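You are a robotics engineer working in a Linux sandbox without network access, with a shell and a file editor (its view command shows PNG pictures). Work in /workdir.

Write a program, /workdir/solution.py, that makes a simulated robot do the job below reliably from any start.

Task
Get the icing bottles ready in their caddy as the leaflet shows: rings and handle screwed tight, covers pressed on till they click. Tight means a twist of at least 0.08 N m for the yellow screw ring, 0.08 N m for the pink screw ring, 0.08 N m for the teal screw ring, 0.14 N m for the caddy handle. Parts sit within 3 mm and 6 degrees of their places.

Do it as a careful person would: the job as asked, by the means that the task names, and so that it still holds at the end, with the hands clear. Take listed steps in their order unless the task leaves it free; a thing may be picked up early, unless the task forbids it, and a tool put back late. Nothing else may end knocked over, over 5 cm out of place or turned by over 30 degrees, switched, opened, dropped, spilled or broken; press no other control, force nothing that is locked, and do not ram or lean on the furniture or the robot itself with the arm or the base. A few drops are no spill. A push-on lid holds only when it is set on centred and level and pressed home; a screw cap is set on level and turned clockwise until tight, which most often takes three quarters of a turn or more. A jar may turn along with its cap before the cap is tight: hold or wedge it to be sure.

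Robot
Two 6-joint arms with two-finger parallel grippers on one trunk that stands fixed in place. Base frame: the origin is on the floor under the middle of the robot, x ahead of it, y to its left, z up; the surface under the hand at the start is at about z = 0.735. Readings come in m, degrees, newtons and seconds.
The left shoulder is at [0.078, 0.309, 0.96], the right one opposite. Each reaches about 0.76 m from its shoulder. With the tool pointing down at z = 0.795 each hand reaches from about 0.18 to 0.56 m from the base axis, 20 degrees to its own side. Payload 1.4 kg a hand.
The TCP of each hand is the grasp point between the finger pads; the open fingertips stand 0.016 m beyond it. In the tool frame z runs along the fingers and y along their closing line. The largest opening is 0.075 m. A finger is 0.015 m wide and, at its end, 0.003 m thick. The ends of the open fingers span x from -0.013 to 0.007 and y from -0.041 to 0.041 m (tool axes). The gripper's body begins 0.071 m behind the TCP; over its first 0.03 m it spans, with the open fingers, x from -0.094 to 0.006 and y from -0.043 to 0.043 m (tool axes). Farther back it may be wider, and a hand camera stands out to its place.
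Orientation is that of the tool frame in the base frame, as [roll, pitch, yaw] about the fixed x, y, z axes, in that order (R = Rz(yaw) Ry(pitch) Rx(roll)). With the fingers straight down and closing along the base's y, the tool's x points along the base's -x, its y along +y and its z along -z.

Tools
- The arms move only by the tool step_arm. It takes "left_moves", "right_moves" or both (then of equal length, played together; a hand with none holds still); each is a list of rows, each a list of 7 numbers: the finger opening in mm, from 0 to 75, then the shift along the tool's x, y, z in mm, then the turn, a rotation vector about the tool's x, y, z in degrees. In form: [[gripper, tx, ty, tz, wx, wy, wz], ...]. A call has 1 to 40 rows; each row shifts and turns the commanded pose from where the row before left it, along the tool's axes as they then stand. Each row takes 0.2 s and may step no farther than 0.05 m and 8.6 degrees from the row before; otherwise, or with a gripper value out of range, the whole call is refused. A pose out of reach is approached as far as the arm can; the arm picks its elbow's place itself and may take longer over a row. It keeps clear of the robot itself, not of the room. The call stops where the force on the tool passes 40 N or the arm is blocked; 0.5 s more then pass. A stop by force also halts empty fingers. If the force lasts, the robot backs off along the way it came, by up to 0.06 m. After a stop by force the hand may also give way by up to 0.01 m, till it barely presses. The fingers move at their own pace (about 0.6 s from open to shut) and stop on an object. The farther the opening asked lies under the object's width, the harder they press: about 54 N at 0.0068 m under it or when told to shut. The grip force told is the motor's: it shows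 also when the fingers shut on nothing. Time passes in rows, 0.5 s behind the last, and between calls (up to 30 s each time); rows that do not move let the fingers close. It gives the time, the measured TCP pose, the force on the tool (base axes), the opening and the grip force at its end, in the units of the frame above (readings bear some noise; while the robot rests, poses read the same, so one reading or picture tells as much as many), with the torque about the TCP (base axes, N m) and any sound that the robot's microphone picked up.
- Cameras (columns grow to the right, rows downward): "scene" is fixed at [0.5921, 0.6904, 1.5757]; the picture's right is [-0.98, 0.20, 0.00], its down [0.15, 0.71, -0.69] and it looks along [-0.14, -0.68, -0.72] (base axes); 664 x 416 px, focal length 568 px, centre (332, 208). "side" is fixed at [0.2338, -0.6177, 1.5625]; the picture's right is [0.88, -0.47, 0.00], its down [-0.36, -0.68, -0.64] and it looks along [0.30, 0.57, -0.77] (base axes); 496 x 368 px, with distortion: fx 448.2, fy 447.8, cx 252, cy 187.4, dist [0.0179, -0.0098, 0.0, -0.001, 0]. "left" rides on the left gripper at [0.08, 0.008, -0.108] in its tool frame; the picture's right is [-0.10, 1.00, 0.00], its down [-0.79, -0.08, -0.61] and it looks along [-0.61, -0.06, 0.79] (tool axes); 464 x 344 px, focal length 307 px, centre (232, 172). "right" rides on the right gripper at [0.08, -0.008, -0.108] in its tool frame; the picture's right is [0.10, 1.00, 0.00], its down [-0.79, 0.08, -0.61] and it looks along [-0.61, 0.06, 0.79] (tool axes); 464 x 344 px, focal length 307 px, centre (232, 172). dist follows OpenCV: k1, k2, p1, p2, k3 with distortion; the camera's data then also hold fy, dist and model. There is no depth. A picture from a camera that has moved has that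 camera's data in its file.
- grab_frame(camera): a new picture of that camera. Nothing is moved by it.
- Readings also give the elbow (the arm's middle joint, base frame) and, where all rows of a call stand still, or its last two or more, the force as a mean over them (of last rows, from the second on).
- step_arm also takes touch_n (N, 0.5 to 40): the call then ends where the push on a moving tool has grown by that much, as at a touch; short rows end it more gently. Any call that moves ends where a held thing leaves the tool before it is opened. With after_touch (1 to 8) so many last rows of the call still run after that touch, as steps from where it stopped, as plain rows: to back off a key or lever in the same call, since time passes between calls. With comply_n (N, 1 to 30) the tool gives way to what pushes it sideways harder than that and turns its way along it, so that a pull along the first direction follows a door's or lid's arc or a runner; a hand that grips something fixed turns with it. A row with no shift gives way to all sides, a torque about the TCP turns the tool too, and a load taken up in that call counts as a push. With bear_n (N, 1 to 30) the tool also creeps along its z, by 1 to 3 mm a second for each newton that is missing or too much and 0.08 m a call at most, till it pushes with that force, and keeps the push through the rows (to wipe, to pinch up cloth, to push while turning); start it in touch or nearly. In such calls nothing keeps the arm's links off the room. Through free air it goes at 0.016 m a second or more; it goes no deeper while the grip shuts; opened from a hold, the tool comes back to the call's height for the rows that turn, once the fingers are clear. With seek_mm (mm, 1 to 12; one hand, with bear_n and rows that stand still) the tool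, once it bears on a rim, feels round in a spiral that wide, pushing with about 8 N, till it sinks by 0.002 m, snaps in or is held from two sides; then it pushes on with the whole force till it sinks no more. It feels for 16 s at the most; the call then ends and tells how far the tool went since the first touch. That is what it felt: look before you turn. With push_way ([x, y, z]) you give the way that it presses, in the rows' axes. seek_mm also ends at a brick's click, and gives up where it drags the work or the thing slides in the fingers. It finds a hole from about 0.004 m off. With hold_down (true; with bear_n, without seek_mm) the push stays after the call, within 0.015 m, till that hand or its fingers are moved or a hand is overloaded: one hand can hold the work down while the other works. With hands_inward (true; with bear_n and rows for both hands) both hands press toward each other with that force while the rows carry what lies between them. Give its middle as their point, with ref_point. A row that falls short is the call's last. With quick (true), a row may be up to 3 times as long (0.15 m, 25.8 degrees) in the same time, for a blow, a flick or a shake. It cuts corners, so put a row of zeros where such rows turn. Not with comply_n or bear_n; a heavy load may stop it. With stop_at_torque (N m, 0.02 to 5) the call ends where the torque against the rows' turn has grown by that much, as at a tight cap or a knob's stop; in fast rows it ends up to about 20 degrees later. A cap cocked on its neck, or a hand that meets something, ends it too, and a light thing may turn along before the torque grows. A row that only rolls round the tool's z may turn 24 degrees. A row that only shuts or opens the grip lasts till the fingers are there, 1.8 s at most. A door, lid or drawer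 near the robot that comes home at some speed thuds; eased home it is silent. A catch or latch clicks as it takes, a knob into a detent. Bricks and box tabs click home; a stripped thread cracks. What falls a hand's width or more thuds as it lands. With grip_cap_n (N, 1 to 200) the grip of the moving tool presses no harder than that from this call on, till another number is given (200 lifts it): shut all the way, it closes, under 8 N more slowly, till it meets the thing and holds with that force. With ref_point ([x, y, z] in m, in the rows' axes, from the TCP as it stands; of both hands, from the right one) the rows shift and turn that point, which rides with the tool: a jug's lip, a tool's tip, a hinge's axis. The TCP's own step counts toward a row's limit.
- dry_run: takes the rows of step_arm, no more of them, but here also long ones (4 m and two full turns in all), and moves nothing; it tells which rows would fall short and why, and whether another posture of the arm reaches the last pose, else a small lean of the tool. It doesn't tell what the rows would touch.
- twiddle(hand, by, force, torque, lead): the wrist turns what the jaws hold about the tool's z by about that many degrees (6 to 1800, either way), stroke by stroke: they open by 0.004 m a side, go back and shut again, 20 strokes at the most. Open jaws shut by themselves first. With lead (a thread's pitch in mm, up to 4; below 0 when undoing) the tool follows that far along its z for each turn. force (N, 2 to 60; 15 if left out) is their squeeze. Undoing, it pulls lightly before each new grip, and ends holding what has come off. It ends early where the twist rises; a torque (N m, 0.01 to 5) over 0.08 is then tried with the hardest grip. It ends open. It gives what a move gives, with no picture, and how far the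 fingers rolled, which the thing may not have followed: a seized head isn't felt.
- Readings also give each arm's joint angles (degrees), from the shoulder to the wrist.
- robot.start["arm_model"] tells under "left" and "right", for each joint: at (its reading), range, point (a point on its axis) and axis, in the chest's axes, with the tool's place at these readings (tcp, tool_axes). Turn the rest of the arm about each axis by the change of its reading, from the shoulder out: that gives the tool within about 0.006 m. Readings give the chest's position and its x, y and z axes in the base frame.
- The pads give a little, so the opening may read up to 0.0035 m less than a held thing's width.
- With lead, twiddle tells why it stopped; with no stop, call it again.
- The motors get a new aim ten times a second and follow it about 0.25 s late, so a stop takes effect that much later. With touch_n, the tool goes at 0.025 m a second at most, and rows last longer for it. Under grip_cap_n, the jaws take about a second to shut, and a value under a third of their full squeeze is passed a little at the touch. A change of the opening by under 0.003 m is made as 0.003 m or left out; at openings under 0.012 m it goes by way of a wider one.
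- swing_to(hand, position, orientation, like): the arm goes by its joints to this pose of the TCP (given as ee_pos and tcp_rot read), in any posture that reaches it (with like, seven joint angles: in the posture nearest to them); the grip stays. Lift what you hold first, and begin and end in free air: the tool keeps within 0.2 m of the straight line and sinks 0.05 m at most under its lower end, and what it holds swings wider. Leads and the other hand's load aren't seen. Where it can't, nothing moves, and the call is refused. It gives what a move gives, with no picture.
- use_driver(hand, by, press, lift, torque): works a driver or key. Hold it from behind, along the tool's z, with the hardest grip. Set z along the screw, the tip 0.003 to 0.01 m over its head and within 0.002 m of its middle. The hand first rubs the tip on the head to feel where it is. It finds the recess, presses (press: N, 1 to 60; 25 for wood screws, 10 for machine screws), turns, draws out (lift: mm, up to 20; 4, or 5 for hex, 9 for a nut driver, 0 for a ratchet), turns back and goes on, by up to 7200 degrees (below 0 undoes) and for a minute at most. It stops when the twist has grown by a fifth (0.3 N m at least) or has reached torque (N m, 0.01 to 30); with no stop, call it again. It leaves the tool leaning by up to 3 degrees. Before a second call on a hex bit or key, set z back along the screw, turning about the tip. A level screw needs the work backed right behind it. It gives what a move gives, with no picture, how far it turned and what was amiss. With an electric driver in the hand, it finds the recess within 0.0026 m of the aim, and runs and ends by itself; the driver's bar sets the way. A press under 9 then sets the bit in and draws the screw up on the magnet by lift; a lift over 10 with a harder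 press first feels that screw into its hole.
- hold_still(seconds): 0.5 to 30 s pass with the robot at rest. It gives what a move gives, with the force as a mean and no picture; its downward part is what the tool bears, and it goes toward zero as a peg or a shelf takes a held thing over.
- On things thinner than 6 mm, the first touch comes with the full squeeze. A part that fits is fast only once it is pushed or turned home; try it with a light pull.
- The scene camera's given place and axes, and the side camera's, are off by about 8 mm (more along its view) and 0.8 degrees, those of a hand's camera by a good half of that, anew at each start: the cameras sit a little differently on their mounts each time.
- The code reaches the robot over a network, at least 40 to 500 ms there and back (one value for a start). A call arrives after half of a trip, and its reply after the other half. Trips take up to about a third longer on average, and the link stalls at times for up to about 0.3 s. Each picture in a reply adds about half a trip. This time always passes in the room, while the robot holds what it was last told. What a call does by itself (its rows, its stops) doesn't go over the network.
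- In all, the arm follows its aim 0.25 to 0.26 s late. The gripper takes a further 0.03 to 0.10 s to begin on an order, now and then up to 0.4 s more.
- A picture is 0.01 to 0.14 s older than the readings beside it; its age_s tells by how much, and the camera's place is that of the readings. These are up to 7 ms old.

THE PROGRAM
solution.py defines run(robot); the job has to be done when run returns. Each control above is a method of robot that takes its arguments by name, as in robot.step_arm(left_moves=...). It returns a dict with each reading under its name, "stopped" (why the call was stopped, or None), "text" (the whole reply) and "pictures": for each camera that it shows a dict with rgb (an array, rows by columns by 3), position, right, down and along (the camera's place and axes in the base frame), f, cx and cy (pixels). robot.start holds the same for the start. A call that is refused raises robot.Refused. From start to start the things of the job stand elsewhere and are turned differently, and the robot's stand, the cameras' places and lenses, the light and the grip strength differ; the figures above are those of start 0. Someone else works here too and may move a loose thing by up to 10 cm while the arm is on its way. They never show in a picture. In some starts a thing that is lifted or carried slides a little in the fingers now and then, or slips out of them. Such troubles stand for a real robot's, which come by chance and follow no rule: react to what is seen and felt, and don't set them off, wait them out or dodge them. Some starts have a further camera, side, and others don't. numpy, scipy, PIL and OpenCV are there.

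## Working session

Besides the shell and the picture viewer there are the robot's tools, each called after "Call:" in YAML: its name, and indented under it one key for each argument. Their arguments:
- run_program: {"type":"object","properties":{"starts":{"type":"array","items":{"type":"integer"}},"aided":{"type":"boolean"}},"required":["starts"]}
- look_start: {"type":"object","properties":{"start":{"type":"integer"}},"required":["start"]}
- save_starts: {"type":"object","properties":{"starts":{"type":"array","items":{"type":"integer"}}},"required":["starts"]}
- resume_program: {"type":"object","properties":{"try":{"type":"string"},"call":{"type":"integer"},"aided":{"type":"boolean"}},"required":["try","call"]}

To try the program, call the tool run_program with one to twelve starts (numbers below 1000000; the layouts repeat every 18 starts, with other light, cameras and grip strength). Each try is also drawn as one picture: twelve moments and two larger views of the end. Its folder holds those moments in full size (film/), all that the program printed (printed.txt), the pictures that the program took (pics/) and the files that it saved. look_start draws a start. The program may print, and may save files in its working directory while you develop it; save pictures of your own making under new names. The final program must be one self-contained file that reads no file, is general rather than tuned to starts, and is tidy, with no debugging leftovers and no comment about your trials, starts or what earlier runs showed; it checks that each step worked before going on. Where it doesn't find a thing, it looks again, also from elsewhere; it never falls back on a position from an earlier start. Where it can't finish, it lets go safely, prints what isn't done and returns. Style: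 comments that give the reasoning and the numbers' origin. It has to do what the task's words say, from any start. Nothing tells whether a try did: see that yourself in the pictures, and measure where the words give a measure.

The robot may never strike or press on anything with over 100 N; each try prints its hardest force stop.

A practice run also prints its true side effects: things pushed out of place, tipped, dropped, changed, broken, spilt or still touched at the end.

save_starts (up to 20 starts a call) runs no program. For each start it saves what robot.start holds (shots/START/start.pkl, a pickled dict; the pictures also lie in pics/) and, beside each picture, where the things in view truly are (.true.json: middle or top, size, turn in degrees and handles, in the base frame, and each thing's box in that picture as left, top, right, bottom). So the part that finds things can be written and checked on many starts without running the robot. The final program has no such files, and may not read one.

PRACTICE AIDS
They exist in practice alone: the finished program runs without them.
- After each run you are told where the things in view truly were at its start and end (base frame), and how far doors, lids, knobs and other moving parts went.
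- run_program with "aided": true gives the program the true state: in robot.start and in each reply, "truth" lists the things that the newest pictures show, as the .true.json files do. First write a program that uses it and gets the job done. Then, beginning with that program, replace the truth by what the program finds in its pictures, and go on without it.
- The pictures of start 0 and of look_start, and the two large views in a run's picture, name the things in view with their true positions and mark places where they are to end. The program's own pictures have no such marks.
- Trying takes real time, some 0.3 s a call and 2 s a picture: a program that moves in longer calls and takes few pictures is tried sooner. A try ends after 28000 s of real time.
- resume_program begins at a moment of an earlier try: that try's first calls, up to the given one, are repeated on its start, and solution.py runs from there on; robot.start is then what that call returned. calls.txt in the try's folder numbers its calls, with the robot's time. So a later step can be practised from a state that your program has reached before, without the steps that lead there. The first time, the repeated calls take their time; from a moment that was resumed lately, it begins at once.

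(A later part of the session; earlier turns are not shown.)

```bash
cd /workdir && cat src/d_room.py src/e_parts.py src/f_find.py
```

```text
# ---------------------------------------------------------------- keeping clear of things

FAR = 0.05
# The robot itself refuses to bring its arms nearer to each other than about 55 mm between these balls.
ARM_GAP = 0.075


def gap_to_posts(balls, posts):
    """The least gap, up to FAR, between each set of balls and the posts.

    A post is a prism on the table over a line with a margin round it: (x0, y0, x1, y1, margin, z of its top).
    """
    x, y, z, radius = balls.reshape(-1, 4).T
    gap = np.full(len(x), FAR)
    for x0, y0, x1, y1, margin, top in posts:
        ex, ey = x1 - x0, y1 - y0
        span = margin + radius + FAR
        near = np.nonzero((z - radius < top + FAR) & (np.abs(x - x0 - ex / 2) < span + abs(ex) / 2)
                          & (np.abs(y - y0 - ey / 2) < span + abs(ey) / 2))[0]
        dx, dy, above = x[near] - x0, y[near] - y0, z[near] - top
        t = np.clip((dx * ex + dy * ey) / (ex * ex + ey * ey + 1e-12), 0, 1)
        beside = np.hypot(dx - t * ex, dy - t * ey) - margin
        distance = np.where((beside > 0) & (above > 0), np.hypot(beside, above), np.maximum(beside, above))
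        gap[near] = np.minimum(gap[near], distance - radius[near])
    return gap.reshape(balls.shape[:-1]).min(-1)


def height(balls):
    return (balls[..., Z] - balls[..., 3]).min(-1) - TABLE_Z


def gap_between(balls, fixed):
    gap = np.full(balls.shape[:-2], np.inf)
    for ball in fixed:
        gap = np.minimum(gap, (norm(balls[..., :3] - ball[:3]) - balls[..., 3]).min(-1) - ball[3])
    return gap


def bulk_of(arm, q=None):
    """Balls that cover an arm with its fingers and its load, as it stands or in given postures."""
    q = arm.q if q is None else q
    held = [carried(arm.in_hand, arm.load.balls)] if arm.load else []
    return np.concatenate([arm_balls(arm.chain, q), carried(arm.chain.fk(q), np.vstack([finger_balls(max(arm.width, arm.opening))] + held))], -2)


def between(a, b):
    return np.linspace(a, b, math.ceil(np.abs(b - a).max() / (2 * DEG)) + 2)


def raised(chain, q, level):
    """The postures that lift the tool straight up to a level, drawn in toward the shoulder where reach runs out."""
    T, path = chain.fk(q), [q]
    need = min(joint_room(q), 3 * DEG) - DEG
    inward = unit((chain.base - T)[:3, 3] * (1, 1, 0)) * np.arange(0, 0.03, 0.001)[:, None]
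    count = math.ceil((level - T[Z, 3]) / 0.01)
    for rise in [(level - T[Z, 3]) / max(count, 1)] * count:
        options = shift(inward[:, X], inward[:, Y], rise) @ T
        postures = chain.ik(options)
        good = np.nonzero(joint_room(postures) >= need)[0]
        if not len(good):
            break
        T = options[good[0]]
        path.append(postures[good[0]])


# The robot's own stand: the slab that carries the arms, and the post behind its middle.
STAND = [(0.07, -0.36, 0.07, 0.36, 0.1, 0.89), (0, -0.05, 0, 0.05, 0.1, 2.0)]
# Until the table has been looked over: anything up to 0.145 m tall may stand on it, the leaflets begin 0.7 m ahead,
# and there are taller things off to the right.
UNSEEN = [(0.5, -1, 0.5, 1, 0.4, 0.88), (0.95, -1, 0.95, 1, 0.25, 1.1), (0.2, -0.68, 0.6, -0.68, 0.2, 0.94)]


class Trouble(Exception):
    """A step didn't work out; it is tried anew from what a fresh look shows."""


class Room:
    """The arms and what stands round them."""

    def __init__(self, robot):
        self.arms = [Arm(robot, "left", -1), Arm(robot, "right", 1)]
        self.parts, self.fixtures, self.free_table, self.margin = [], None, None, 45 * MM
        self.doubts = []

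    def other(self, arm):
        return self.arms[arm is self.arms[0]]

    def posts(self, but=()):
        if self.fixtures is None:
            return STAND + UNSEEN
        but = list(but) + [arm.load for arm in self.arms]
        # The heights of things well beyond the parts aren't known, so the arms keep out of there.
        places = np.array([part.middle for part in self.parts])
        far, right = max(0.7, places[:, X].max() + 0.035) + 0.25, min(-0.5, places[:, Y].min() - 0.14) - 0.2
        walls = [(far, -1, far, 1, 0.25, 1.1), (0.2, right, 0.6, right, 0.2, 0.94)]
        return STAND + walls + self.fixtures + self.doubts + [post for part in self.parts if part not in but for post in part.posts]

    def clearance(self, arm, q):
        balls = bulk_of(arm, q)
        return np.minimum(gap_to_posts(balls, self.posts()), height(balls))

    def home(self, arm):
        """A posture out of the other arm's way, high over the table's corner."""
        return arm.plain.ik(shift(0.27, -0.42 * arm.side, 1.02) @ leaning(-0.5 * arm.side, 0))

    def route(self, arm, goal):
        """Up, across and down, as low as is clear. Posts have no overhangs, so the way up from a clear pose is clear."""
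        if np.isnan(goal).any():
            raise Trouble(f"the {arm.hand} arm doesn't reach there")
        routes = []
        for level in min(arm.T[Z, 3], arm.chain.fk(goal)[Z, 3]) + np.arange(0, 0.4, 0.02):
            up, down = raised(arm.chain, arm.q, level), raised(arm.chain, goal, level)
            across = between(up[-1], down[-1])
            routes.append((self.clearance(arm, across).min(), [leg for leg in (up, across, down[::-1]) if len(leg) > 1]))
            if routes[-1][0] >= self.margin:
                break
        widest = max(gap for gap, _ in routes)
        if widest < 0.3 * self.margin:
            raise Trouble(f"no clear way for the {arm.hand} arm")
        return next(legs for gap, legs in routes if gap >= min(self.margin, widest - 2 * MM))

    def apart(self, arm, postures):
        """Whether an arm keeps clear of the other one in all these postures."""
        return gap_between(bulk_of(arm, postures), bulk_of(self.other(arm))).min() > ARM_GAP

    def make_way(self, arm, postures):
        if not self.apart(arm, postures):
            other = self.other(arm)
            self.follow(other, self.route(other, self.home(other)))

    def travel(self, arm, goal):
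        legs = self.route(arm, goal)
        self.make_way(arm, np.vstack(legs))
        self.follow(arm, legs)

    def follow(self, arm, legs):
        arm.more_lag[:], arm.tool.local = 0, np.eye(4)
        for leg in legs:
            if not arm.sure and self.clearance(arm, arm.q) >= self.margin:
                arm.swing(arm.read)
            if not arm.drive(paced(arm.chain, leg, 0.6 if arm.load else 1)):
                raise Trouble(f"the {arm.hand} arm was stopped on its way: {arm.reply['stopped']}")
        if stretch(arm.chain, arm.q) > 1.25:
            arm.settle()

    def views(self, arm, target, row, distances):
        """Clear postures in which a point shows at a row of the hand's picture, with the camera's place in each."""
        heading, zenith, distance = grid(np.arange(0, 360, 10) * DEG, np.arange(-10, 86, 6) * DEG, distances)
        ray = arm.camera.local[:3, :3] @ unit([0, (row - 172) / 307, 1])
        T = leaning(heading, zenith - math.atan2(-ray[X], ray[Z]))
        eyes = target - apply(T, ray) * distance[:, None]
        T[:, :3, 3] = eyes - apply(T, arm.camera.local[:3, 3])
        q = arm.chain.ik(T)
        good = joint_room(q) > 5 * DEG
        good[good] = self.clearance(arm, q[good]) > self.margin
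        return q[good], eyes[good]


# ---------------------------------------------------------------- the parts

# Sizes (mm) come from outlines fitted to close pictures. Each part's z runs along its axis, from the face it sits on.
# The leaflet's view from above gives the pockets' colours, with the brush's hole toward -y.
POCKETS = {"pink": (0, 52), "yellow": (-45.03, -26), "teal": (45.03, -26)}
BRUSH_HOLE = (0, -68)
# The caddy is a disc on 3 mm feet; its pockets are 22 mm deep.
CADDY_TOP, POCKET_FLOOR = 30, 8


def shape_of(kind, colour):
    if kind == "caddy":
        return ([Piece(lathe([(94, 3), (94, CADDY_TOP)], 72), "brown"),
                 Piece(lathe([(6.4, CADDY_TOP - 0.3)], 20, BRUSH_HOLE), "dark", UP),
                 Piece(lathe([(3.7, CADDY_TOP), (3.7, 41), (3, 42)], 12), "any")]
                + [Piece(octagons([(22.8, 3.3, CADDY_TOP - 0.3)], at), "any", UP) for at in POCKETS.values()])
    if kind == "bottle":
        return [Piece(octagons([(21, 4.5, 0), (21.9, 4.5, 1), (21.9, 4.5, 73.5), (19.5, 5, 77.5), (14, 4, 81)]), colour),
                Piece(lathe([(11.9, 81), (11.9, 93.8)], 24), "white"), Piece(lathe([(7.6, 92.5), (7.3, 99), (6.4, 102)], 20), "any")]
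    if kind == "nozzle":
        return [Piece(lathe([(10.85, 0), (10.85, 0.8)], 24), "any"), Piece(lathe([(9.1, 0.3), (9, 14), (5.95, 24.5), (2.4, 33.7)], 24), "any")]
    if kind == "ring":
        return [Piece(lathe([(16.2, 0), (16.2, 15.5), (15.6, 16)], 28), colour), Piece(lathe([(9.45, 16)], 20), "any", UP),
                Piece(lathe([(13, 0)], 20), "any", -UP)]
    if kind == "cover":
        return [Piece(lathe([(12.15, 0), (12.15, 13.6), (8.6, 29.4), (6.5, 31)], 24), "white"), Piece(lathe([(10, 0)], 20), "dark", -UP)]
    if kind == "handle":
        return [Piece(lathe([(7.9, 0), (7.9, 15.8), (5.87, 18.5)], 16), "any"), Piece(lathe([(5.87, 5), (5.87, 150)], 16), "any"),
                Piece(lathe([(10.3, 136.6), (14.6, 141.4), (14.6, 156), (8.8, 163)], 20), "brown")]
    return [Piece(lathe([(5.55, 0), (5.55, 66.7)], 16), "blue"), Piece(lathe([(5.35, 66), (5.35, 85.9)], 16), "any"),
            Piece(lathe([(4.4, 85), (5.3, 94), (1.6, 107)], 16), "any")]


def lying(height, tilt):
    return shift(0, 0, height * MM) @ turn(Y, tilt * DEG)


# The ways each kind can rest on the table, the usual one first, with the turn about the vertical after which it looks the same.
STANDING = np.eye(4)
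RESTS = {
    "caddy": [(STANDING, 360)],
    "bottle": [(STANDING, 90), (lying(22, 90), 360)],
    "nozzle": [(STANDING, 0), (lying(10.7, 98.5), 360)],
    "ring": [(STANDING, 0), (lying(16, 180), 0), (lying(16.2, 90), 360)],
    "cover": [(lying(12.06, 97), 360), (STANDING, 0)],
    "handle": [(lying(7.9, 87.3), 360)],
    "brush": [(shift(0, 0, 5 * MM), 0), (lying(5.5, 90), 360)],
}


def marks_of(kind, colour):
    """Points on a part and what a picture shows there. The first group's patch of colour is what betrays the part."""
    marks = {
        "caddy": [("brown", lathe([(88, CADDY_TOP), (88, 7)], 10)), ("edge", lathe([(6.4, CADDY_TOP)], 6, BRUSH_HOLE)),
                  ("edge", [(x + a, y + b, CADDY_TOP) for x, y in POCKETS.values() for s in (-22.8, 22.8) for t in (-14, 0, 14)
                            for a, b in ((s, t), (t, s))])],
        "bottle": [(colour, octagons([(19.5, 4, 3), (19.5, 4, 70)])), ("white", lathe([(9, 90)], 4))],
        "nozzle": [("grey", lathe([(10, 0.8)], 10)), ("spot", [(0, 0, 33.5)])],
        "ring": [(colour, lathe([(14, 2), (14, 14)], 8))],
        "cover": [("white", lathe([(9.8, 4), (9.8, 13), (6, 28)], 6))],
        "handle": [("brown", lathe([(11.5, 143), (11.5, 157)], 6)), ("grey", lathe([(3, z) for z in range(4, 135, 16)], 2))],
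        "brush": [("blue", lathe([(3, 36), (3, 50), (3, 63)], 4)), ("grey", lathe([(2, 75), (2, 95)], 3))],
    }[kind]
    return [(look, np.array(points, float) * MM) for look, points in marks]


# What each kind weighs (N), from how far it pulls the arm down.
WEIGHTS = {"bottle": 2.0, "handle": 0.8}


class Part(Frame):
    """One thing of the job. Its parent is a spot on the table, the tool that holds it or the part it sits on."""

    def __init__(self, kind, colour=None):
        super().__init__(np.eye(4), None, shape_of(kind, colour))
        self.kind, self.colour, self.marks = kind, colour, marks_of(kind, colour)
        self.name, self.weight, self.rest = f"{colour} {kind}" if colour else kind, WEIGHTS.get(kind, 0), None
        self.fresh = False
        # Each solid piece as a cylinder about the axis: its lower end, upper end and radius.
        self.spans = np.array([(piece.corners[:, Z].min(), piece.corners[:, Z].max(), norm(piece.corners[:, :2]).max())
                               for piece in self.shape if piece.planes is not None])
        self.length, self.width = self.spans[:, 1].max(), 2 * self.spans[:, 2].max()
        self.balls = np.array([(0, 0, z, radius) for low, high, radius in self.spans
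                               for z in np.linspace(low, high, 2 * math.ceil((high - low) / radius / 2) + 1)[1::2]])

    @property
    def middle(self):
        return apply(self.T, UP * self.length / 2)

    @property
    def posts(self):
        T, posts = self.T, []
        for low, high, radius in self.spans:
            a, b = apply(T, UP * low), apply(T, UP * high)
            inset = (b - a) * min(0.5, radius / (high - low) / 2)
            posts.append((*(a + inset)[:2], *(b - inset)[:2], radius, max(a[Z], b[Z]) + radius * norm(T[:2, Z])))
        return posts

    def attach(self, parent, local, mm=0, deg=0):
        self.parent, self.local, self.rest = parent, local, None
        self.shape = [piece for piece in self.shape if piece.look]
        self.expect(mm, deg)

    def shade(self):
        """Near the hand white turns grey or black, so from now on any edge counts."""
        for piece in self.shape:
            piece.look = "any" if piece.look == "white" else piece.look

    def lay(self, spot, rest, mm=4.0):
        """Let it rest at a spot on the table, where fits may slide it and, unless it is round, turn it."""
        local, period = RESTS[self.kind][rest]
        self.attach(Frame(spot, mm=(mm, mm, 0.3), deg=(0, 0, 2 * mm * (period > 0))), local)
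        self.rest = rest
        if self.kind == "brush" and rest == 0:
            # The brush's stand hides its lowest 31 mm.
            self.shape.append(Piece(lathe([(18, -5), (18, 31)], 8), None))
        return self


# ---------------------------------------------------------------- finding parts in pictures

WORK_AREA = np.array([(0.12, -0.62), (0.86, 0.62)])


def shows(pic, look, uv):
    return pick(pic.map(look), uv) / 255 * ((uv > 0) & (uv < pic.size - 1)).all(-1)


def marks_seen(pic, part, poses):
    """For each of many poses, 0 to 1: how well the picture bears out the part's marks."""
    return np.mean([shows(pic, look, pic.project(apply(poses, points))[0]).mean(1) for look, points in part.marks], 0)


def patches(pic, part, rest):
    """Places on the table where a patch in the picture has the colour and about the size of the part."""
    look, points = part.marks[0]
    points = apply(RESTS[part.kind][rest][0], points)
    size = norm(points[:, None] - points).max()
    mask = cv2.morphologyEx((pic.map(look) > 128).astype(np.uint8), cv2.MORPH_CLOSE, np.ones((3, 3)))
    _, _, stats, centres = cv2.connectedComponentsWithStats(mask)
    places = pic.on_level(centres, TABLE_Z + points[:, Z].mean())
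    depth = pic.project(places)[1]
    span = stats[:, 2:4].max(1) * depth / pic.f / size
    good = ((stats[:, 4] >= 5) & (depth < 0.65) & (span > 0.35) & (span < 2.2)
            & (places[:, :2] > WORK_AREA[0]).all(1) & (places[:, :2] < WORK_AREA[1]).all(1))
    return places[good][in_sight(pic, places[good], pic.hiders)]


def guesses(pictures, part, rest, place):
    """The few spots near a place where the part's marks fit best, each turned in a clearly different way."""
    local, period = RESTS[part.kind][rest]
    points = apply(local, part.marks[0][1])
    centre = points.mean(0)
    far = max(norm((apply(local, marks) - centre)[:, :2]).max() for _, marks in part.marks)
    steps = np.linspace(-1, 1, 11) * (0.006 + 0.15 * norm(points - centre).max())
    x, y, yaw = grid(place[X] + steps, place[Y] + steps, np.arange(0, period * DEG + 1e-6, min(15 * DEG, 0.005 / far)))
    spots = shift(x, y, TABLE_Z) @ turn(Z, yaw) @ shift(*-centre[:2])
    score = np.mean([marks_seen(pic, part, spots @ local) for pic in pictures], 0)
    enough, period = max(0.35, score.max() - 0.12), max(period, 1) * DEG
    for _ in range(4):
        best = score.argmax()
        if score[best] >= enough:
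            yield spots[best]
        score = score * (np.abs(wrap(yaw - yaw[best], period)) > period / 9)


def proof(pic, part, support, others):
    """0 to 1: how well a picture agrees with the part's outline and colours, and shows the table round it."""
    P, N, _ = outline(pic, part, others)
    if len(P) < 16:
        return 0.0
    uv, depth = pic.project(apply(part.T, P))
    beyond = uv + N * np.maximum(4, 4 * MM * pic.f / depth)[:, None]
    bare = in_sight(pic, pic.on_level(beyond, TABLE_Z), [part] + list(others) + pic.hiders)
    ground = shows(pic, "table", beyond) + (part.kind == "brush") * shows(pic, "brown", beyond)
    around = (ground[bare].sum() + 1) / (bare.sum() + 2)
    return (support.mean() * marks_seen(pic, part, part.T[None])[0]) ** 0.5 * around


def candidates(pictures, kind, colour, others, rests=(0,)):
    """Every distinct thing in the pictures that might be such a part, as (proof, part), the best first."""
    found, probe = [], Part(kind, colour)
    for rest in rests:
        seen = [(pic, place) for pic in pictures for place in patches(pic, probe, rest)
                if not any(covers(other, place) for other in others)]
        seen.sort(key=lambda entry: norm(entry[0].eye - entry[1]))
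        while seen:
            same = [norm(place - seen[0][1]) < 0.012 + 0.1 * probe.width for _, place in seen]
            group = [entry for entry, near in zip(seen, same) if near][:3]
            seen = [entry for entry, near in zip(seen, same) if not near]
            for spot in guesses([pic for pic, _ in group], probe, rest, np.mean([place for _, place in group], 0)):
                part = Part(kind, colour).lay(spot, rest)
                fit([(pic, part) for pic, _ in group], others, (6, 3))
                views = [pic for pic in pictures if in_sight(pic, apply(part.T, part.marks[0][1]), pic.hiders).mean() > 0.5]
                pairs = [(pic, part) for pic in sorted(views, key=lambda pic: norm(pic.eye - part.middle))[:4]]
                proofs = [proof(pic, part, support, others) for (pic, _), support in zip(pairs, fit(pairs, others, (3,)))]
                found.append((np.mean(sorted(proofs)[-2:] or 0), part))
    distinct = []
    for score, part in sorted(found, key=lambda entry: -entry[0]):
        if all(norm(part.middle - old.middle) > 0.018 for _, old in distinct):
            distinct.append((score, part))
    return distinct


def covers(part, place):
    """Whether a place lies within the part's footprint."""
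    return gap_to_posts(np.array([[place[X], place[Y], TABLE_Z, 0]]), part.posts) < 0
```

```bash
cd /workdir && cat src/g_survey.py src/h_plan.py
```

```text
# ---------------------------------------------------------------- getting to know the robot and the table

# How far the joints' zeros differ from their readings (deg), judged from fits at many starts of the robot.
JOINT_ERRORS = np.radians([0.6, 0.5, 0.9, 1.8, 1.5, 2.5])
KIT = ([("bottle", colour, 1) for colour in POCKETS] + [("brush", None, 1), ("handle", None, 1)]
       + [("ring", colour, 1) for colour in POCKETS] + [("cover", None, 3), ("nozzle", None, 3)])
# The least proof that counts as having found a part. Right finds mostly score twice this.
ENOUGH = {"caddy": 0.3, "bottle": 0.2, "brush": 0.17, "handle": 0.25, "ring": 0.33, "cover": 0.33, "nozzle": 0.3}
CELL = 4 * MM


def cells_in(low, high, spacing):
    return np.column_stack(grid(np.arange(low[X], high[X], spacing), np.arange(low[Y], high[Y], spacing), TABLE_Z))


def in_order(arm, postures):
    """The postures, each time the one nearest to where the arm is."""
    postures = list(postures)
    while postures:
        yield postures.pop(int(np.argmin([np.abs(q - arm.q).max() for q in postures])))


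def covering_views(room, cells, count, used=()):
    """For each free arm, postures whose pictures together show the cells well, each from several places and none as in used."""
    x, y, z, heading, lean = grid(np.arange(0.2, 0.6, 0.05), np.arange(-0.5, 0.51, 0.06), (0.95, 0.99, 1.04),
                                  np.arange(-75, 76, 25) * DEG, np.arange(-40, 21, 15) * DEG)
    options, cameras = [], []
    free = [arm for arm in room.arms if not arm.load]
    for arm in free:
        q = arm.chain.ik(shift(x, y, z) @ leaning(heading, lean))
        q = q[joint_room(q) > 5 * DEG]
        q = q[room.clearance(arm, q) > room.margin]
        options += [(arm, posture) for posture in q]
        cameras.append(arm.chain.fk(q) @ arm.camera.local)
    cameras = np.vstack(cameras)
    eyes, Q = cameras[:, :3, 3], apply(inv(cameras), cells)
    u, v = np.moveaxis(Q[..., :2] / np.maximum(Q[..., 2:], MM) * 307, -1, 0)
    # Shut fingers hide a wedge that begins 40 pixels above the picture's middle.
    worth = (np.abs(u) < 210) & (np.abs(v) < 150) & (np.abs(u) > 0.66 * (v + 65))
    worth = worth * ramp(-norm(Q), -0.55, -0.3) * ramp((eyes[:, Z:] - TABLE_Z) / norm(Q), 0.4, 0.7)
    need, fresh, chosen = np.ones(len(cells)), np.ones(len(eyes)), []
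    for eye in used:
        fresh *= 0.5 + 0.5 * ramp(norm(eyes - eye), 0.02, 0.08)
    for _ in range(count):
        best = (worth @ need ** 2 * fresh).argmax()
        need *= 1 - 0.5 * worth[best]
        fresh *= 0.4 + 0.6 * ramp(norm(eyes - eyes[best]), 0.02, 0.1)
        chosen.append(options[best])
    return {arm: [q for owner, q in chosen if owner is arm] for arm in free}


def look_over(room, cells, count, used=(), finger_pictures=None):
    """Pictures that show the cells. With finger_pictures, a few with the fingers apart are added to that list."""
    pictures = []
    for arm, postures in covering_views(room, cells, count, used).items():
        openings = [] if finger_pictures is None else [60 * MM, 12 * MM, 28 * MM, 44 * MM, FULL_OPENING]
        for q in in_order(arm, postures):
            room.travel(arm, q)
            if openings:
                arm.set_fingers(openings.pop())
                finger_pictures.append((arm.snap(), arm.tool))
            if arm.opening > 0:
                arm.set_fingers(0)
            pictures.append(arm.snap())
    return pictures


def look_round(room, arm, target):
    """Seven pictures of a place from postures that differ as much as they can in every joint."""
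    q, eyes = room.views(arm, target, 100, np.arange(0.24, 0.45, 0.03))
    distance = norm(eyes - target)
    zenith = np.arccos((eyes - target)[:, Z] / distance)
    chosen = []
    for _ in range(7):
        novelty = np.min([np.abs(q - old).sum(1) for old in chosen], 0) if chosen else -2 * zenith
        chosen.append(q[(3 * distance - 0.7 * novelty + 4 * np.maximum(zenith - 55 * DEG, 0)).argmin()])
    pictures = []
    for posture in in_order(arm, chosen):
        room.travel(arm, posture)
        pictures.append(arm.snap())
    return pictures


def caddy_in(pictures):
    """The caddy as the one picture that shows it best has it, or None."""
    found = [entry for pic in pictures for entry in candidates([pic], "caddy", None, [])[:1]]
    score, caddy = max(found, key=lambda entry: entry[0], default=(0, None))
    return caddy if score > ENOUGH["caddy"] else None


def adjust(room, pairs, others, reaches):
    """Fit the arms' and cameras' errors together with the parts' places."""
    for arm in room.arms:
        arm.chain.sigma = JOINT_ERRORS
        arm.camera.expect(2, 0.4)
    support = fit(pairs + room.finger_pairs, others, reaches)
    for arm in room.arms:
        arm.chain.sigma = np.zeros(6)
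        arm.camera.expect()
    return support[:len(pairs)]


def calibrate(room, pictures):
    """Find the caddy, and from it how each arm's joints are off. Returns the caddy and its pictures."""
    for _ in range(3):
        caddy = caddy_in(pictures[::-1][:30])
        target = caddy.middle if caddy else np.array([0.5, 0, TABLE_Z])
        views = [pic for arm in room.arms for pic in look_round(room, arm, target)]
        caddy, pictures = caddy_in(views), pictures + views
        if caddy:
            caddy.parent.expect((30, 30, 0.3), (0, 0, 8))
            support = adjust(room, [(pic, caddy) for pic in views], (), (40, 30, 20, 14, 10, 6, 6, 3, 2))
            if np.median([s.mean() if len(s) else 0 for s in support]) > 0.3:
                caddy.parent.expect((4, 4, 0.3), (0, 0, 3))
                return caddy, views
    raise Trouble("the caddy was not found")


def best_views(pictures, part, others, count):
    seen = [pic for pic in pictures if in_sight(pic, part.middle[None], pic.hiders + [p for p in others if p is not part])[0]]
    return sorted(seen, key=lambda pic: norm(pic.eye - part.middle))[:count]


def find_kit(pictures, caddy):
    """The parts that the pictures show, and the names of those they don't."""
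    parts, missing = [caddy], []
    for kind, colour, count in KIT:
        # Things of another kit lie farther off, so of two likely finds the one nearer to the caddy is preferred.
        found = [(score - max(0, norm(part.middle - caddy.middle) - 0.42), part)
                 for score, part in candidates(pictures, kind, colour, parts)]
        found = [part for score, part in sorted(found, key=lambda entry: -entry[0]) if score > ENOUGH[kind]][:count]
        parts += found
        missing += [Part(kind, colour).name] * (count - len(found))
    return parts, missing


def map_table(room, pictures):
    """Note where the table is free, and put posts where something stands that is no part of the job."""
    cells = cells_in(*WORK_AREA, CELL)
    shape = len(set(cells[:, X])), len(set(cells[:, Y]))
    bare = np.zeros(len(cells))
    for pic in pictures:
        uv, depth = pic.project(cells)
        bare = np.maximum(bare, shows(pic, "table", uv) * (depth > 0.1) * (depth < 0.7))
    posts = [post for part in room.parts if part.kind != "brush" for post in part.posts]
    under_parts = gap_to_posts(np.column_stack([cells, 0 * bare])[:, None], posts) < 10 * MM
    free = cv2.morphologyEx(((bare > 0.6) | under_parts).reshape(shape).astype(np.uint8), cv2.MORPH_CLOSE, np.ones((3, 3)))
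    _, labels, stats, _ = cv2.connectedComponentsWithStats(cv2.morphologyEx(free, cv2.MORPH_OPEN, np.ones((5, 5))))
    free = (labels == 1 + stats[1:, 4].argmax()).astype(np.uint8)
    room.free_table = CELL * cv2.distanceTransform(np.pad(free, 1), cv2.DIST_L2, 5)[1:-1, 1:-1]
    table = cv2.fillConvexPoly(0 * free, cv2.convexHull(cv2.findNonZero(np.uint8(room.free_table > 0.025))), 1)
    clutter = cv2.morphologyEx(cv2.dilate(table, np.ones((5, 5))) * (1 - free), cv2.MORPH_OPEN, np.ones((3, 3)))
    room.fixtures = []
    for contour in cv2.findContours(clutter, cv2.RETR_EXTERNAL, cv2.CHAIN_APPROX_SIMPLE)[0]:
        corners = WORK_AREA[0] + CELL * cv2.boxPoints(cv2.minAreaRect(contour))[:, ::-1]
        short, long = sorted(corners[[1, 3]] - corners[0], key=norm)
        middle, half = corners.mean(0), (long - unit(long) * norm(short) * 0.8) / 2
        # The leaflets lie behind the far wall. Of the rest the brush's stand is the tallest near the parts, at 36 mm.
        if middle[X] < 0.72:
            room.fixtures.append((*(middle - half), *(middle + half), norm(short) / 2 + CELL / 2, TABLE_Z + 0.038))


def survey(room):
    """Calibrate, find every part and map the table."""
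    for arm in room.arms:
        arm.swing(arm.read)
    cells, room.finger_pairs = cells_in((0.2, -0.5), (0.79, 0.51), 0.03), []
    pictures = look_over(room, cells, 18, finger_pictures=room.finger_pairs)
    for arm in room.arms:
        own = [pic for pic in pictures if pic.frame.frame is arm.camera]
        arm.gain = white_balance(own)
        for pic in own:
            pic.gain = np.float32(arm.gain)
    fit(room.finger_pairs, reaches=(30, 20, 12, 8, 5, 3, 2))
    caddy, views = calibrate(room, pictures)
    pictures += views
    for attempt in range(3):
        if attempt:
            pictures += look_over(room, cells, 10, [pic.eye for pic in pictures])
        with held_fast(pic.frame.parent for pic in pictures):
            room.parts, missing = find_kit(pictures, caddy)
        if not missing:
            break
    pairs = [(pic, part) for part in room.parts for pic in best_views(pictures, part, room.parts, 14 if part is caddy else 5)]
    adjust(room, pairs, room.parts, (4, 3, 2))
    map_table(room, pictures)
    room.margin = 25 * MM
    return missing


# ---------------------------------------------------------------- choosing how to hold a part

# Grips across each kind: how far along its axis, the part's width there (mm) and the point of the pads.
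GRIPS = {
    "bottle": [(62, 44, DEEP)],
    "nozzle": [(11.5, 17.9, SHALLOW), (7, 18.1, TIP)],
    "ring": [(11.5, 32.4, SHALLOW), (4.5, 32.4, SHALLOW), (8, 32.4, TIP)],
    "cover": [(11.5, 24.3, SHALLOW), (5, 24.3, TIP), (17, 23.3, TIP)],
    "handle": [(149, 29.2, SHALLOW)],
    "brush": [(56, 11.1, SHALLOW), (78, 10.7, SHALLOW), (58, 11.1, TIP)],
}
# The rests in which a part may be put down on its way, to be taken anew.
WAY_RESTS = {"bottle": (0, 1), "nozzle": (0,), "ring": (0, 2), "cover": (0, 1), "handle": (0,), "brush": (1,)}
FINGER_GAP = 7 * MM
# Costs are about 1 for an easy pose and 4 for a tight one; putting a part down on the way costs this much more.
DETOUR = 2.5


class Holds:
    """Poses of the tool relative to a part, up to a turn about the part's axis, with the part's width between the pads."""

    def __init__(self, part, holder=None):
        holds = [(shift(0, 0, along * MM) @ leaning(0, lean), width * MM, pad)
                 for along, width, pad in GRIPS[part.kind] for lean in np.arange(-180, 180, 4) * DEG]
        if part.kind == "cover":
            # Held by its ends, a cover can be taken with the hand leaning across it.
            holds.append((shift(0, 0, part.length / 2) @ turn(X, math.pi / 2), part.length, TIP))
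        holds = [(pose @ shift(*np.multiply(pad, -MM)), width, 2.0 * (pad == TIP)) for pose, width, pad in holds]
        holds = [hold for hold in holds if gap_between(carried(hold[0], BODY_BALLS), part.balls) > 3 * MM]
        if holder:
            # A part that is held as planned but for a few millimetres can go where it was planned to.
            planned = inv(shift(*PADS) @ part.local)
            slip = step_of(inv(shift(*PADS)) @ part.parent.local)
            near = norm(slip[:3]) < 6 * MM and norm(slip[3:]) < 12 * DEG
            holds += [(planned, holder.width, 8 if near else 60), (inv(holder.in_hand), holder.width, 0)]
        self.poses, self.width, self.cost = (np.array(column) for column in zip(*holds))
        self.spins = np.arange(0, 360, 90 if part.kind == "bottle" else 10) * DEG


def pose_costs(arm, tools, widths, posts, lift):
    """How awkward each tool pose is, with the fingers open round a part; infinite if it can't be had or lifted from."""
    q = arm.chain.ik(tools)
    cost, room = np.full(len(q), np.inf), joint_room(q)
    rows = room > 2 * DEG
    room[rows] = np.minimum(room[rows], joint_room(arm.chain.ik(shift(0, 0, lift) @ tools[rows])) + DEG)
    for width in set(widths):
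        rows = np.nonzero((room > 2 * DEG) & (widths == width))[0]
        bulk, fingers = arm_balls(arm.chain, q[rows]), carried(tools[rows], finger_balls(width + 2 * FINGER_GAP))
        above = (height(bulk) > 2 * MM) & (height(fingers) > 0.5 * MM)
        rows, bulk, fingers = rows[above], bulk[above], fingers[above]
        gap = np.minimum(gap_to_posts(np.concatenate([bulk, fingers], 1), posts), height(bulk) + 2 * MM)
        lean = np.arccos(-tools[rows, Z, Z])
        cost[rows] = (np.where(gap > 2.5 * MM, 5 / (1 + (gap / (6 * MM)) ** 2), np.inf) + 3 / (1 + (room[rows] / (5 * DEG)) ** 2)
                      + (lean / (45 * DEG)) ** 2 + 8 * tools[rows, Z, Y] ** 2)
    return cost


class Grips:
    """Every way in which either arm can hold a part at each of some spots. local is the part's pose at a spot."""

    def __init__(self, room, holds, spots, local, posts, lift, allowed=True):
        tools = local @ turn(Z, holds.spins) @ holds.poses[:, None]
        self.hold, spin = np.nonzero((np.abs(tools[..., Z, Y]) < 0.36) & (tools[..., Z, Z] < 0.1) & np.reshape(allowed, (-1, 1)))
        self.tools = spots[:, None] @ tools[self.hold, spin]
        self.spin, self.holds = holds.spins[spin], holds
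        self.cost = self.costs_with(room, posts, lift, self.tools)

    def costs_with(self, room, posts, lift, tools):
        widths = np.tile(self.holds.width[self.hold], len(tools))
        cost = [pose_costs(arm, tools.reshape(-1, 4, 4), widths, posts, lift) for arm in room.arms]
        return np.reshape(cost, (2,) + tools.shape[:2]) + self.holds.cost[self.hold] / 2

    def by_hold(self):
        """The least cost for each arm, spot and hold."""
        return np.stack([self.cost[..., self.hold == k].min(-1, initial=np.inf) for k in range(len(self.holds.width))], -1)

    def best(self, arm, hold, spot_costs=0):
        """The cost and the tool pose of the best way for one arm and hold, counting a further cost for each spot."""
        cost = np.where(self.hold == hold, self.cost[arm] + np.reshape(spot_costs, (-1, 1)), np.inf)
        return (cost.min(), self.tools[np.unravel_index(cost.argmin(), cost.shape)]) if cost.size else (np.inf, None)


def free_spots(room, part, rest):
    """Spots in the open, within easy reach, for a part in one of its rests."""
    local, period = RESTS[part.kind][rest]
    cells = cells_in((0.27, -0.36), (0.63, 0.37), 0.03)
    gap = gap_to_posts(np.column_stack([cells, np.full(len(cells), 0.03)])[:, None], room.posts([part]))
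    cells = cells[np.argsort(-gap + 0.02 * norm(cells[:, :2] - (0.42, 0)))[:140]]
    which, yaw = grid(np.arange(len(cells)), np.arange(0, max(period, 1), 15 if period < 360 else 20) * DEG)
    grip = apply(local, UP * GRIPS[part.kind][0][0] * MM)
    spots = shift(*cells[which].T) @ turn(Z, yaw) @ shift(*-grip[:2])
    balls = carried(spots @ local, part.balls)
    i, j = np.moveaxis(np.clip((balls[..., :2] - WORK_AREA[0]) / CELL, 0, np.array(room.free_table.shape) - 1).astype(int), -1, 0)
    good = (room.free_table[i, j] > balls[..., 3] + 0.02).all(1) & (gap_to_posts(balls, room.posts([part])) > 0.02)
    # Of many spots a spread-out few will do.
    kept = np.unique(which[good])
    return spots[good & np.isin(which, kept[::math.ceil(len(kept) / 30) or 1])]


class Plan:
    """The cheapest way from where a part is to its seat, if need be by way of places on the table.

    For a part that lies free it gives the arm, the tool's pose and the width to grip; for a held part the tool's pose
    at which to let go, and whether that is at the seat (rest is None) or on the table.
    """

    def __init__(self, room, part, seat):
        holder = next((arm for arm in room.arms if arm.load is part), None)
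        holds = Holds(part, holder)
        final = seat.grips(room, holds)
        onward = final.by_hold()[:, 0]
        if holder:
            start = np.full(onward.shape, np.inf)
            start[room.arms.index(holder), -2:] = 0
        else:
            pull = 0.04 if part.kind == "brush" else 0.015
            beneath = seat.stack if part.rest is None else []
            here = Grips(room, holds, np.eye(4)[None], part.T, room.posts([part] + beneath), pull)
            start = here.by_hold()[:, 0]
        ends = [(final, 0, None)]
        if (start + onward).min() > DETOUR + 2.5:
            stops = {rest: Grips(room, holds, free_spots(room, part, rest), RESTS[part.kind][rest][0], room.posts([part]), 0.015)
                     for rest in WAY_RESTS[part.kind]}
            costs = {rest: stop.by_hold() for rest, stop in stops.items()}
            for _ in range(3):
                values = {rest: (cost + onward[:, None]).min((0, 2)) + DETOUR for rest, cost in costs.items()}
                for rest, cost in costs.items():
                    onward = np.minimum(onward, (cost + values[rest][:, None]).min(1, initial=np.inf))
            ends += [(stops[rest], values[rest], rest) for rest in stops]
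        self.cost = (start + onward).min()
        if np.isinf(self.cost):
            raise Trouble(f"no way was found to take the {part.name} to its place")
        index, hold = np.unravel_index((start + onward).argmin(), start.shape)
        self.arm, self.width = room.arms[index], holds.width[hold]
        (_, self.tool), self.rest = min(((grips.best(index, hold, value), rest) for grips, value, rest in ends), key=lambda end: end[0][0])
        self.then = self.tool @ inv(holds.poses[hold])
        if not holder:
            self.tool = here.best(index, hold)[1]


# For each kind, in mm over the foot of what bears it: where its foot comes to rest when it is set on, the top of what it
# has to be lowered past, and where the close fit begins.
LEVELS = {"bottle": (POCKET_FLOOR, CADDY_TOP, CADDY_TOP), "nozzle": (94, 102, 102), "ring": (92, 127.7, 95),
          "cover": (100.5, 127.7, 108), "handle": (35.4, 42, 42), "brush": (POCKET_FLOOR, CADDY_TOP, CADDY_TOP)}
# The threads: how far they turn from being set on to their end (deg), and how far they draw the part down (mm).
THREADS = {"ring": (1695, 8.6), "handle": (1440, 5.4)}
FIRST_STROKE = 50 * DEG


class Seat(Frame):
    """Where a part belongs, on the caddy or on a bottle. It is lowered into it from depth above; the close fit begins at rim.

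    stack is what stands beneath it. fast tells that the part needs no more screwing or pressing.
    """

    def __init__(self, part, parent, at=(0, 0), stack=()):
        level, top, rim = np.multiply(LEVELS[part.kind], MM)
        super().__init__(shift(*np.multiply(at, MM), level), parent)
        self.part, self.depth, self.rim, self.stack = part, top - level, rim - level, list(stack)
        self.thread, self.travel = np.multiply(THREADS.get(part.kind, (0, 0)), (DEG, MM))
        self.turned, self.fast = 0.0, False

    @property
    def filled(self):
        return self.part.parent is self

    def grips(self, room, holds):
        """The fingers have to stay above the part's foot, and a hand near level can't be lined up by its wrist."""
        fingers = carried(holds.poses, finger_balls(0.02))
        upright = (-holds.poses[:, Z, Z] > (-0.1 if self.part.kind == "handle" else 0.4)) & (np.abs(holds.poses[:, Z, Y]) < 0.2)
        allowed = upright & ((fingers[..., Z] - fingers[..., 3]).min(1) > 0.5 * MM)
        posts, lift = room.posts([self.part] + self.stack), self.depth + 0.01
        grips = Grips(room, holds, self.T[None], np.eye(4), posts, lift, allowed)
        if self.thread:
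            # What is screwed on gets its first turn in the same grip, so that the thread has it when the fingers open.
            for angle in (FIRST_STROKE / 2, FIRST_STROKE):
                turned = self.T @ turn(Z, -angle) @ inv(self.T) @ grips.tools
                grips.cost = np.maximum(grips.cost, grips.costs_with(room, posts, 0, turned))
        return grips


def seats_in_order(parts):
    """The leaflet's steps: bottles, nozzles, rings, covers, handle, brush. Nozzles and covers fit any bottle."""
    kinds = {kind: [part for part in parts if part.kind == kind] for kind in RESTS}
    caddy, bottles = kinds["caddy"][0], {part.colour: part for part in kinds["bottle"]}
    # The far bottle is served first, while nothing yet stands on those before it.
    colours = sorted(bottles, key=lambda colour: -apply(caddy.T, np.r_[POCKETS[colour], 0] * MM)[X])
    seats = [Seat(bottles[colour], caddy, POCKETS[colour]) for colour in colours]
    stacks = [[bottles[colour]] for colour in colours]
    for layer in (kinds["nozzle"], sorted(kinds["ring"], key=lambda ring: colours.index(ring.colour)), kinds["cover"]):
        for part, stack in zip(layer, stacks):
            seats.append(Seat(part, stack[0], stack=stack))
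            stack.append(part)
    return seats + [Seat(kinds["handle"][0], caddy), Seat(kinds["brush"][0], caddy, BRUSH_HOLE)]
```

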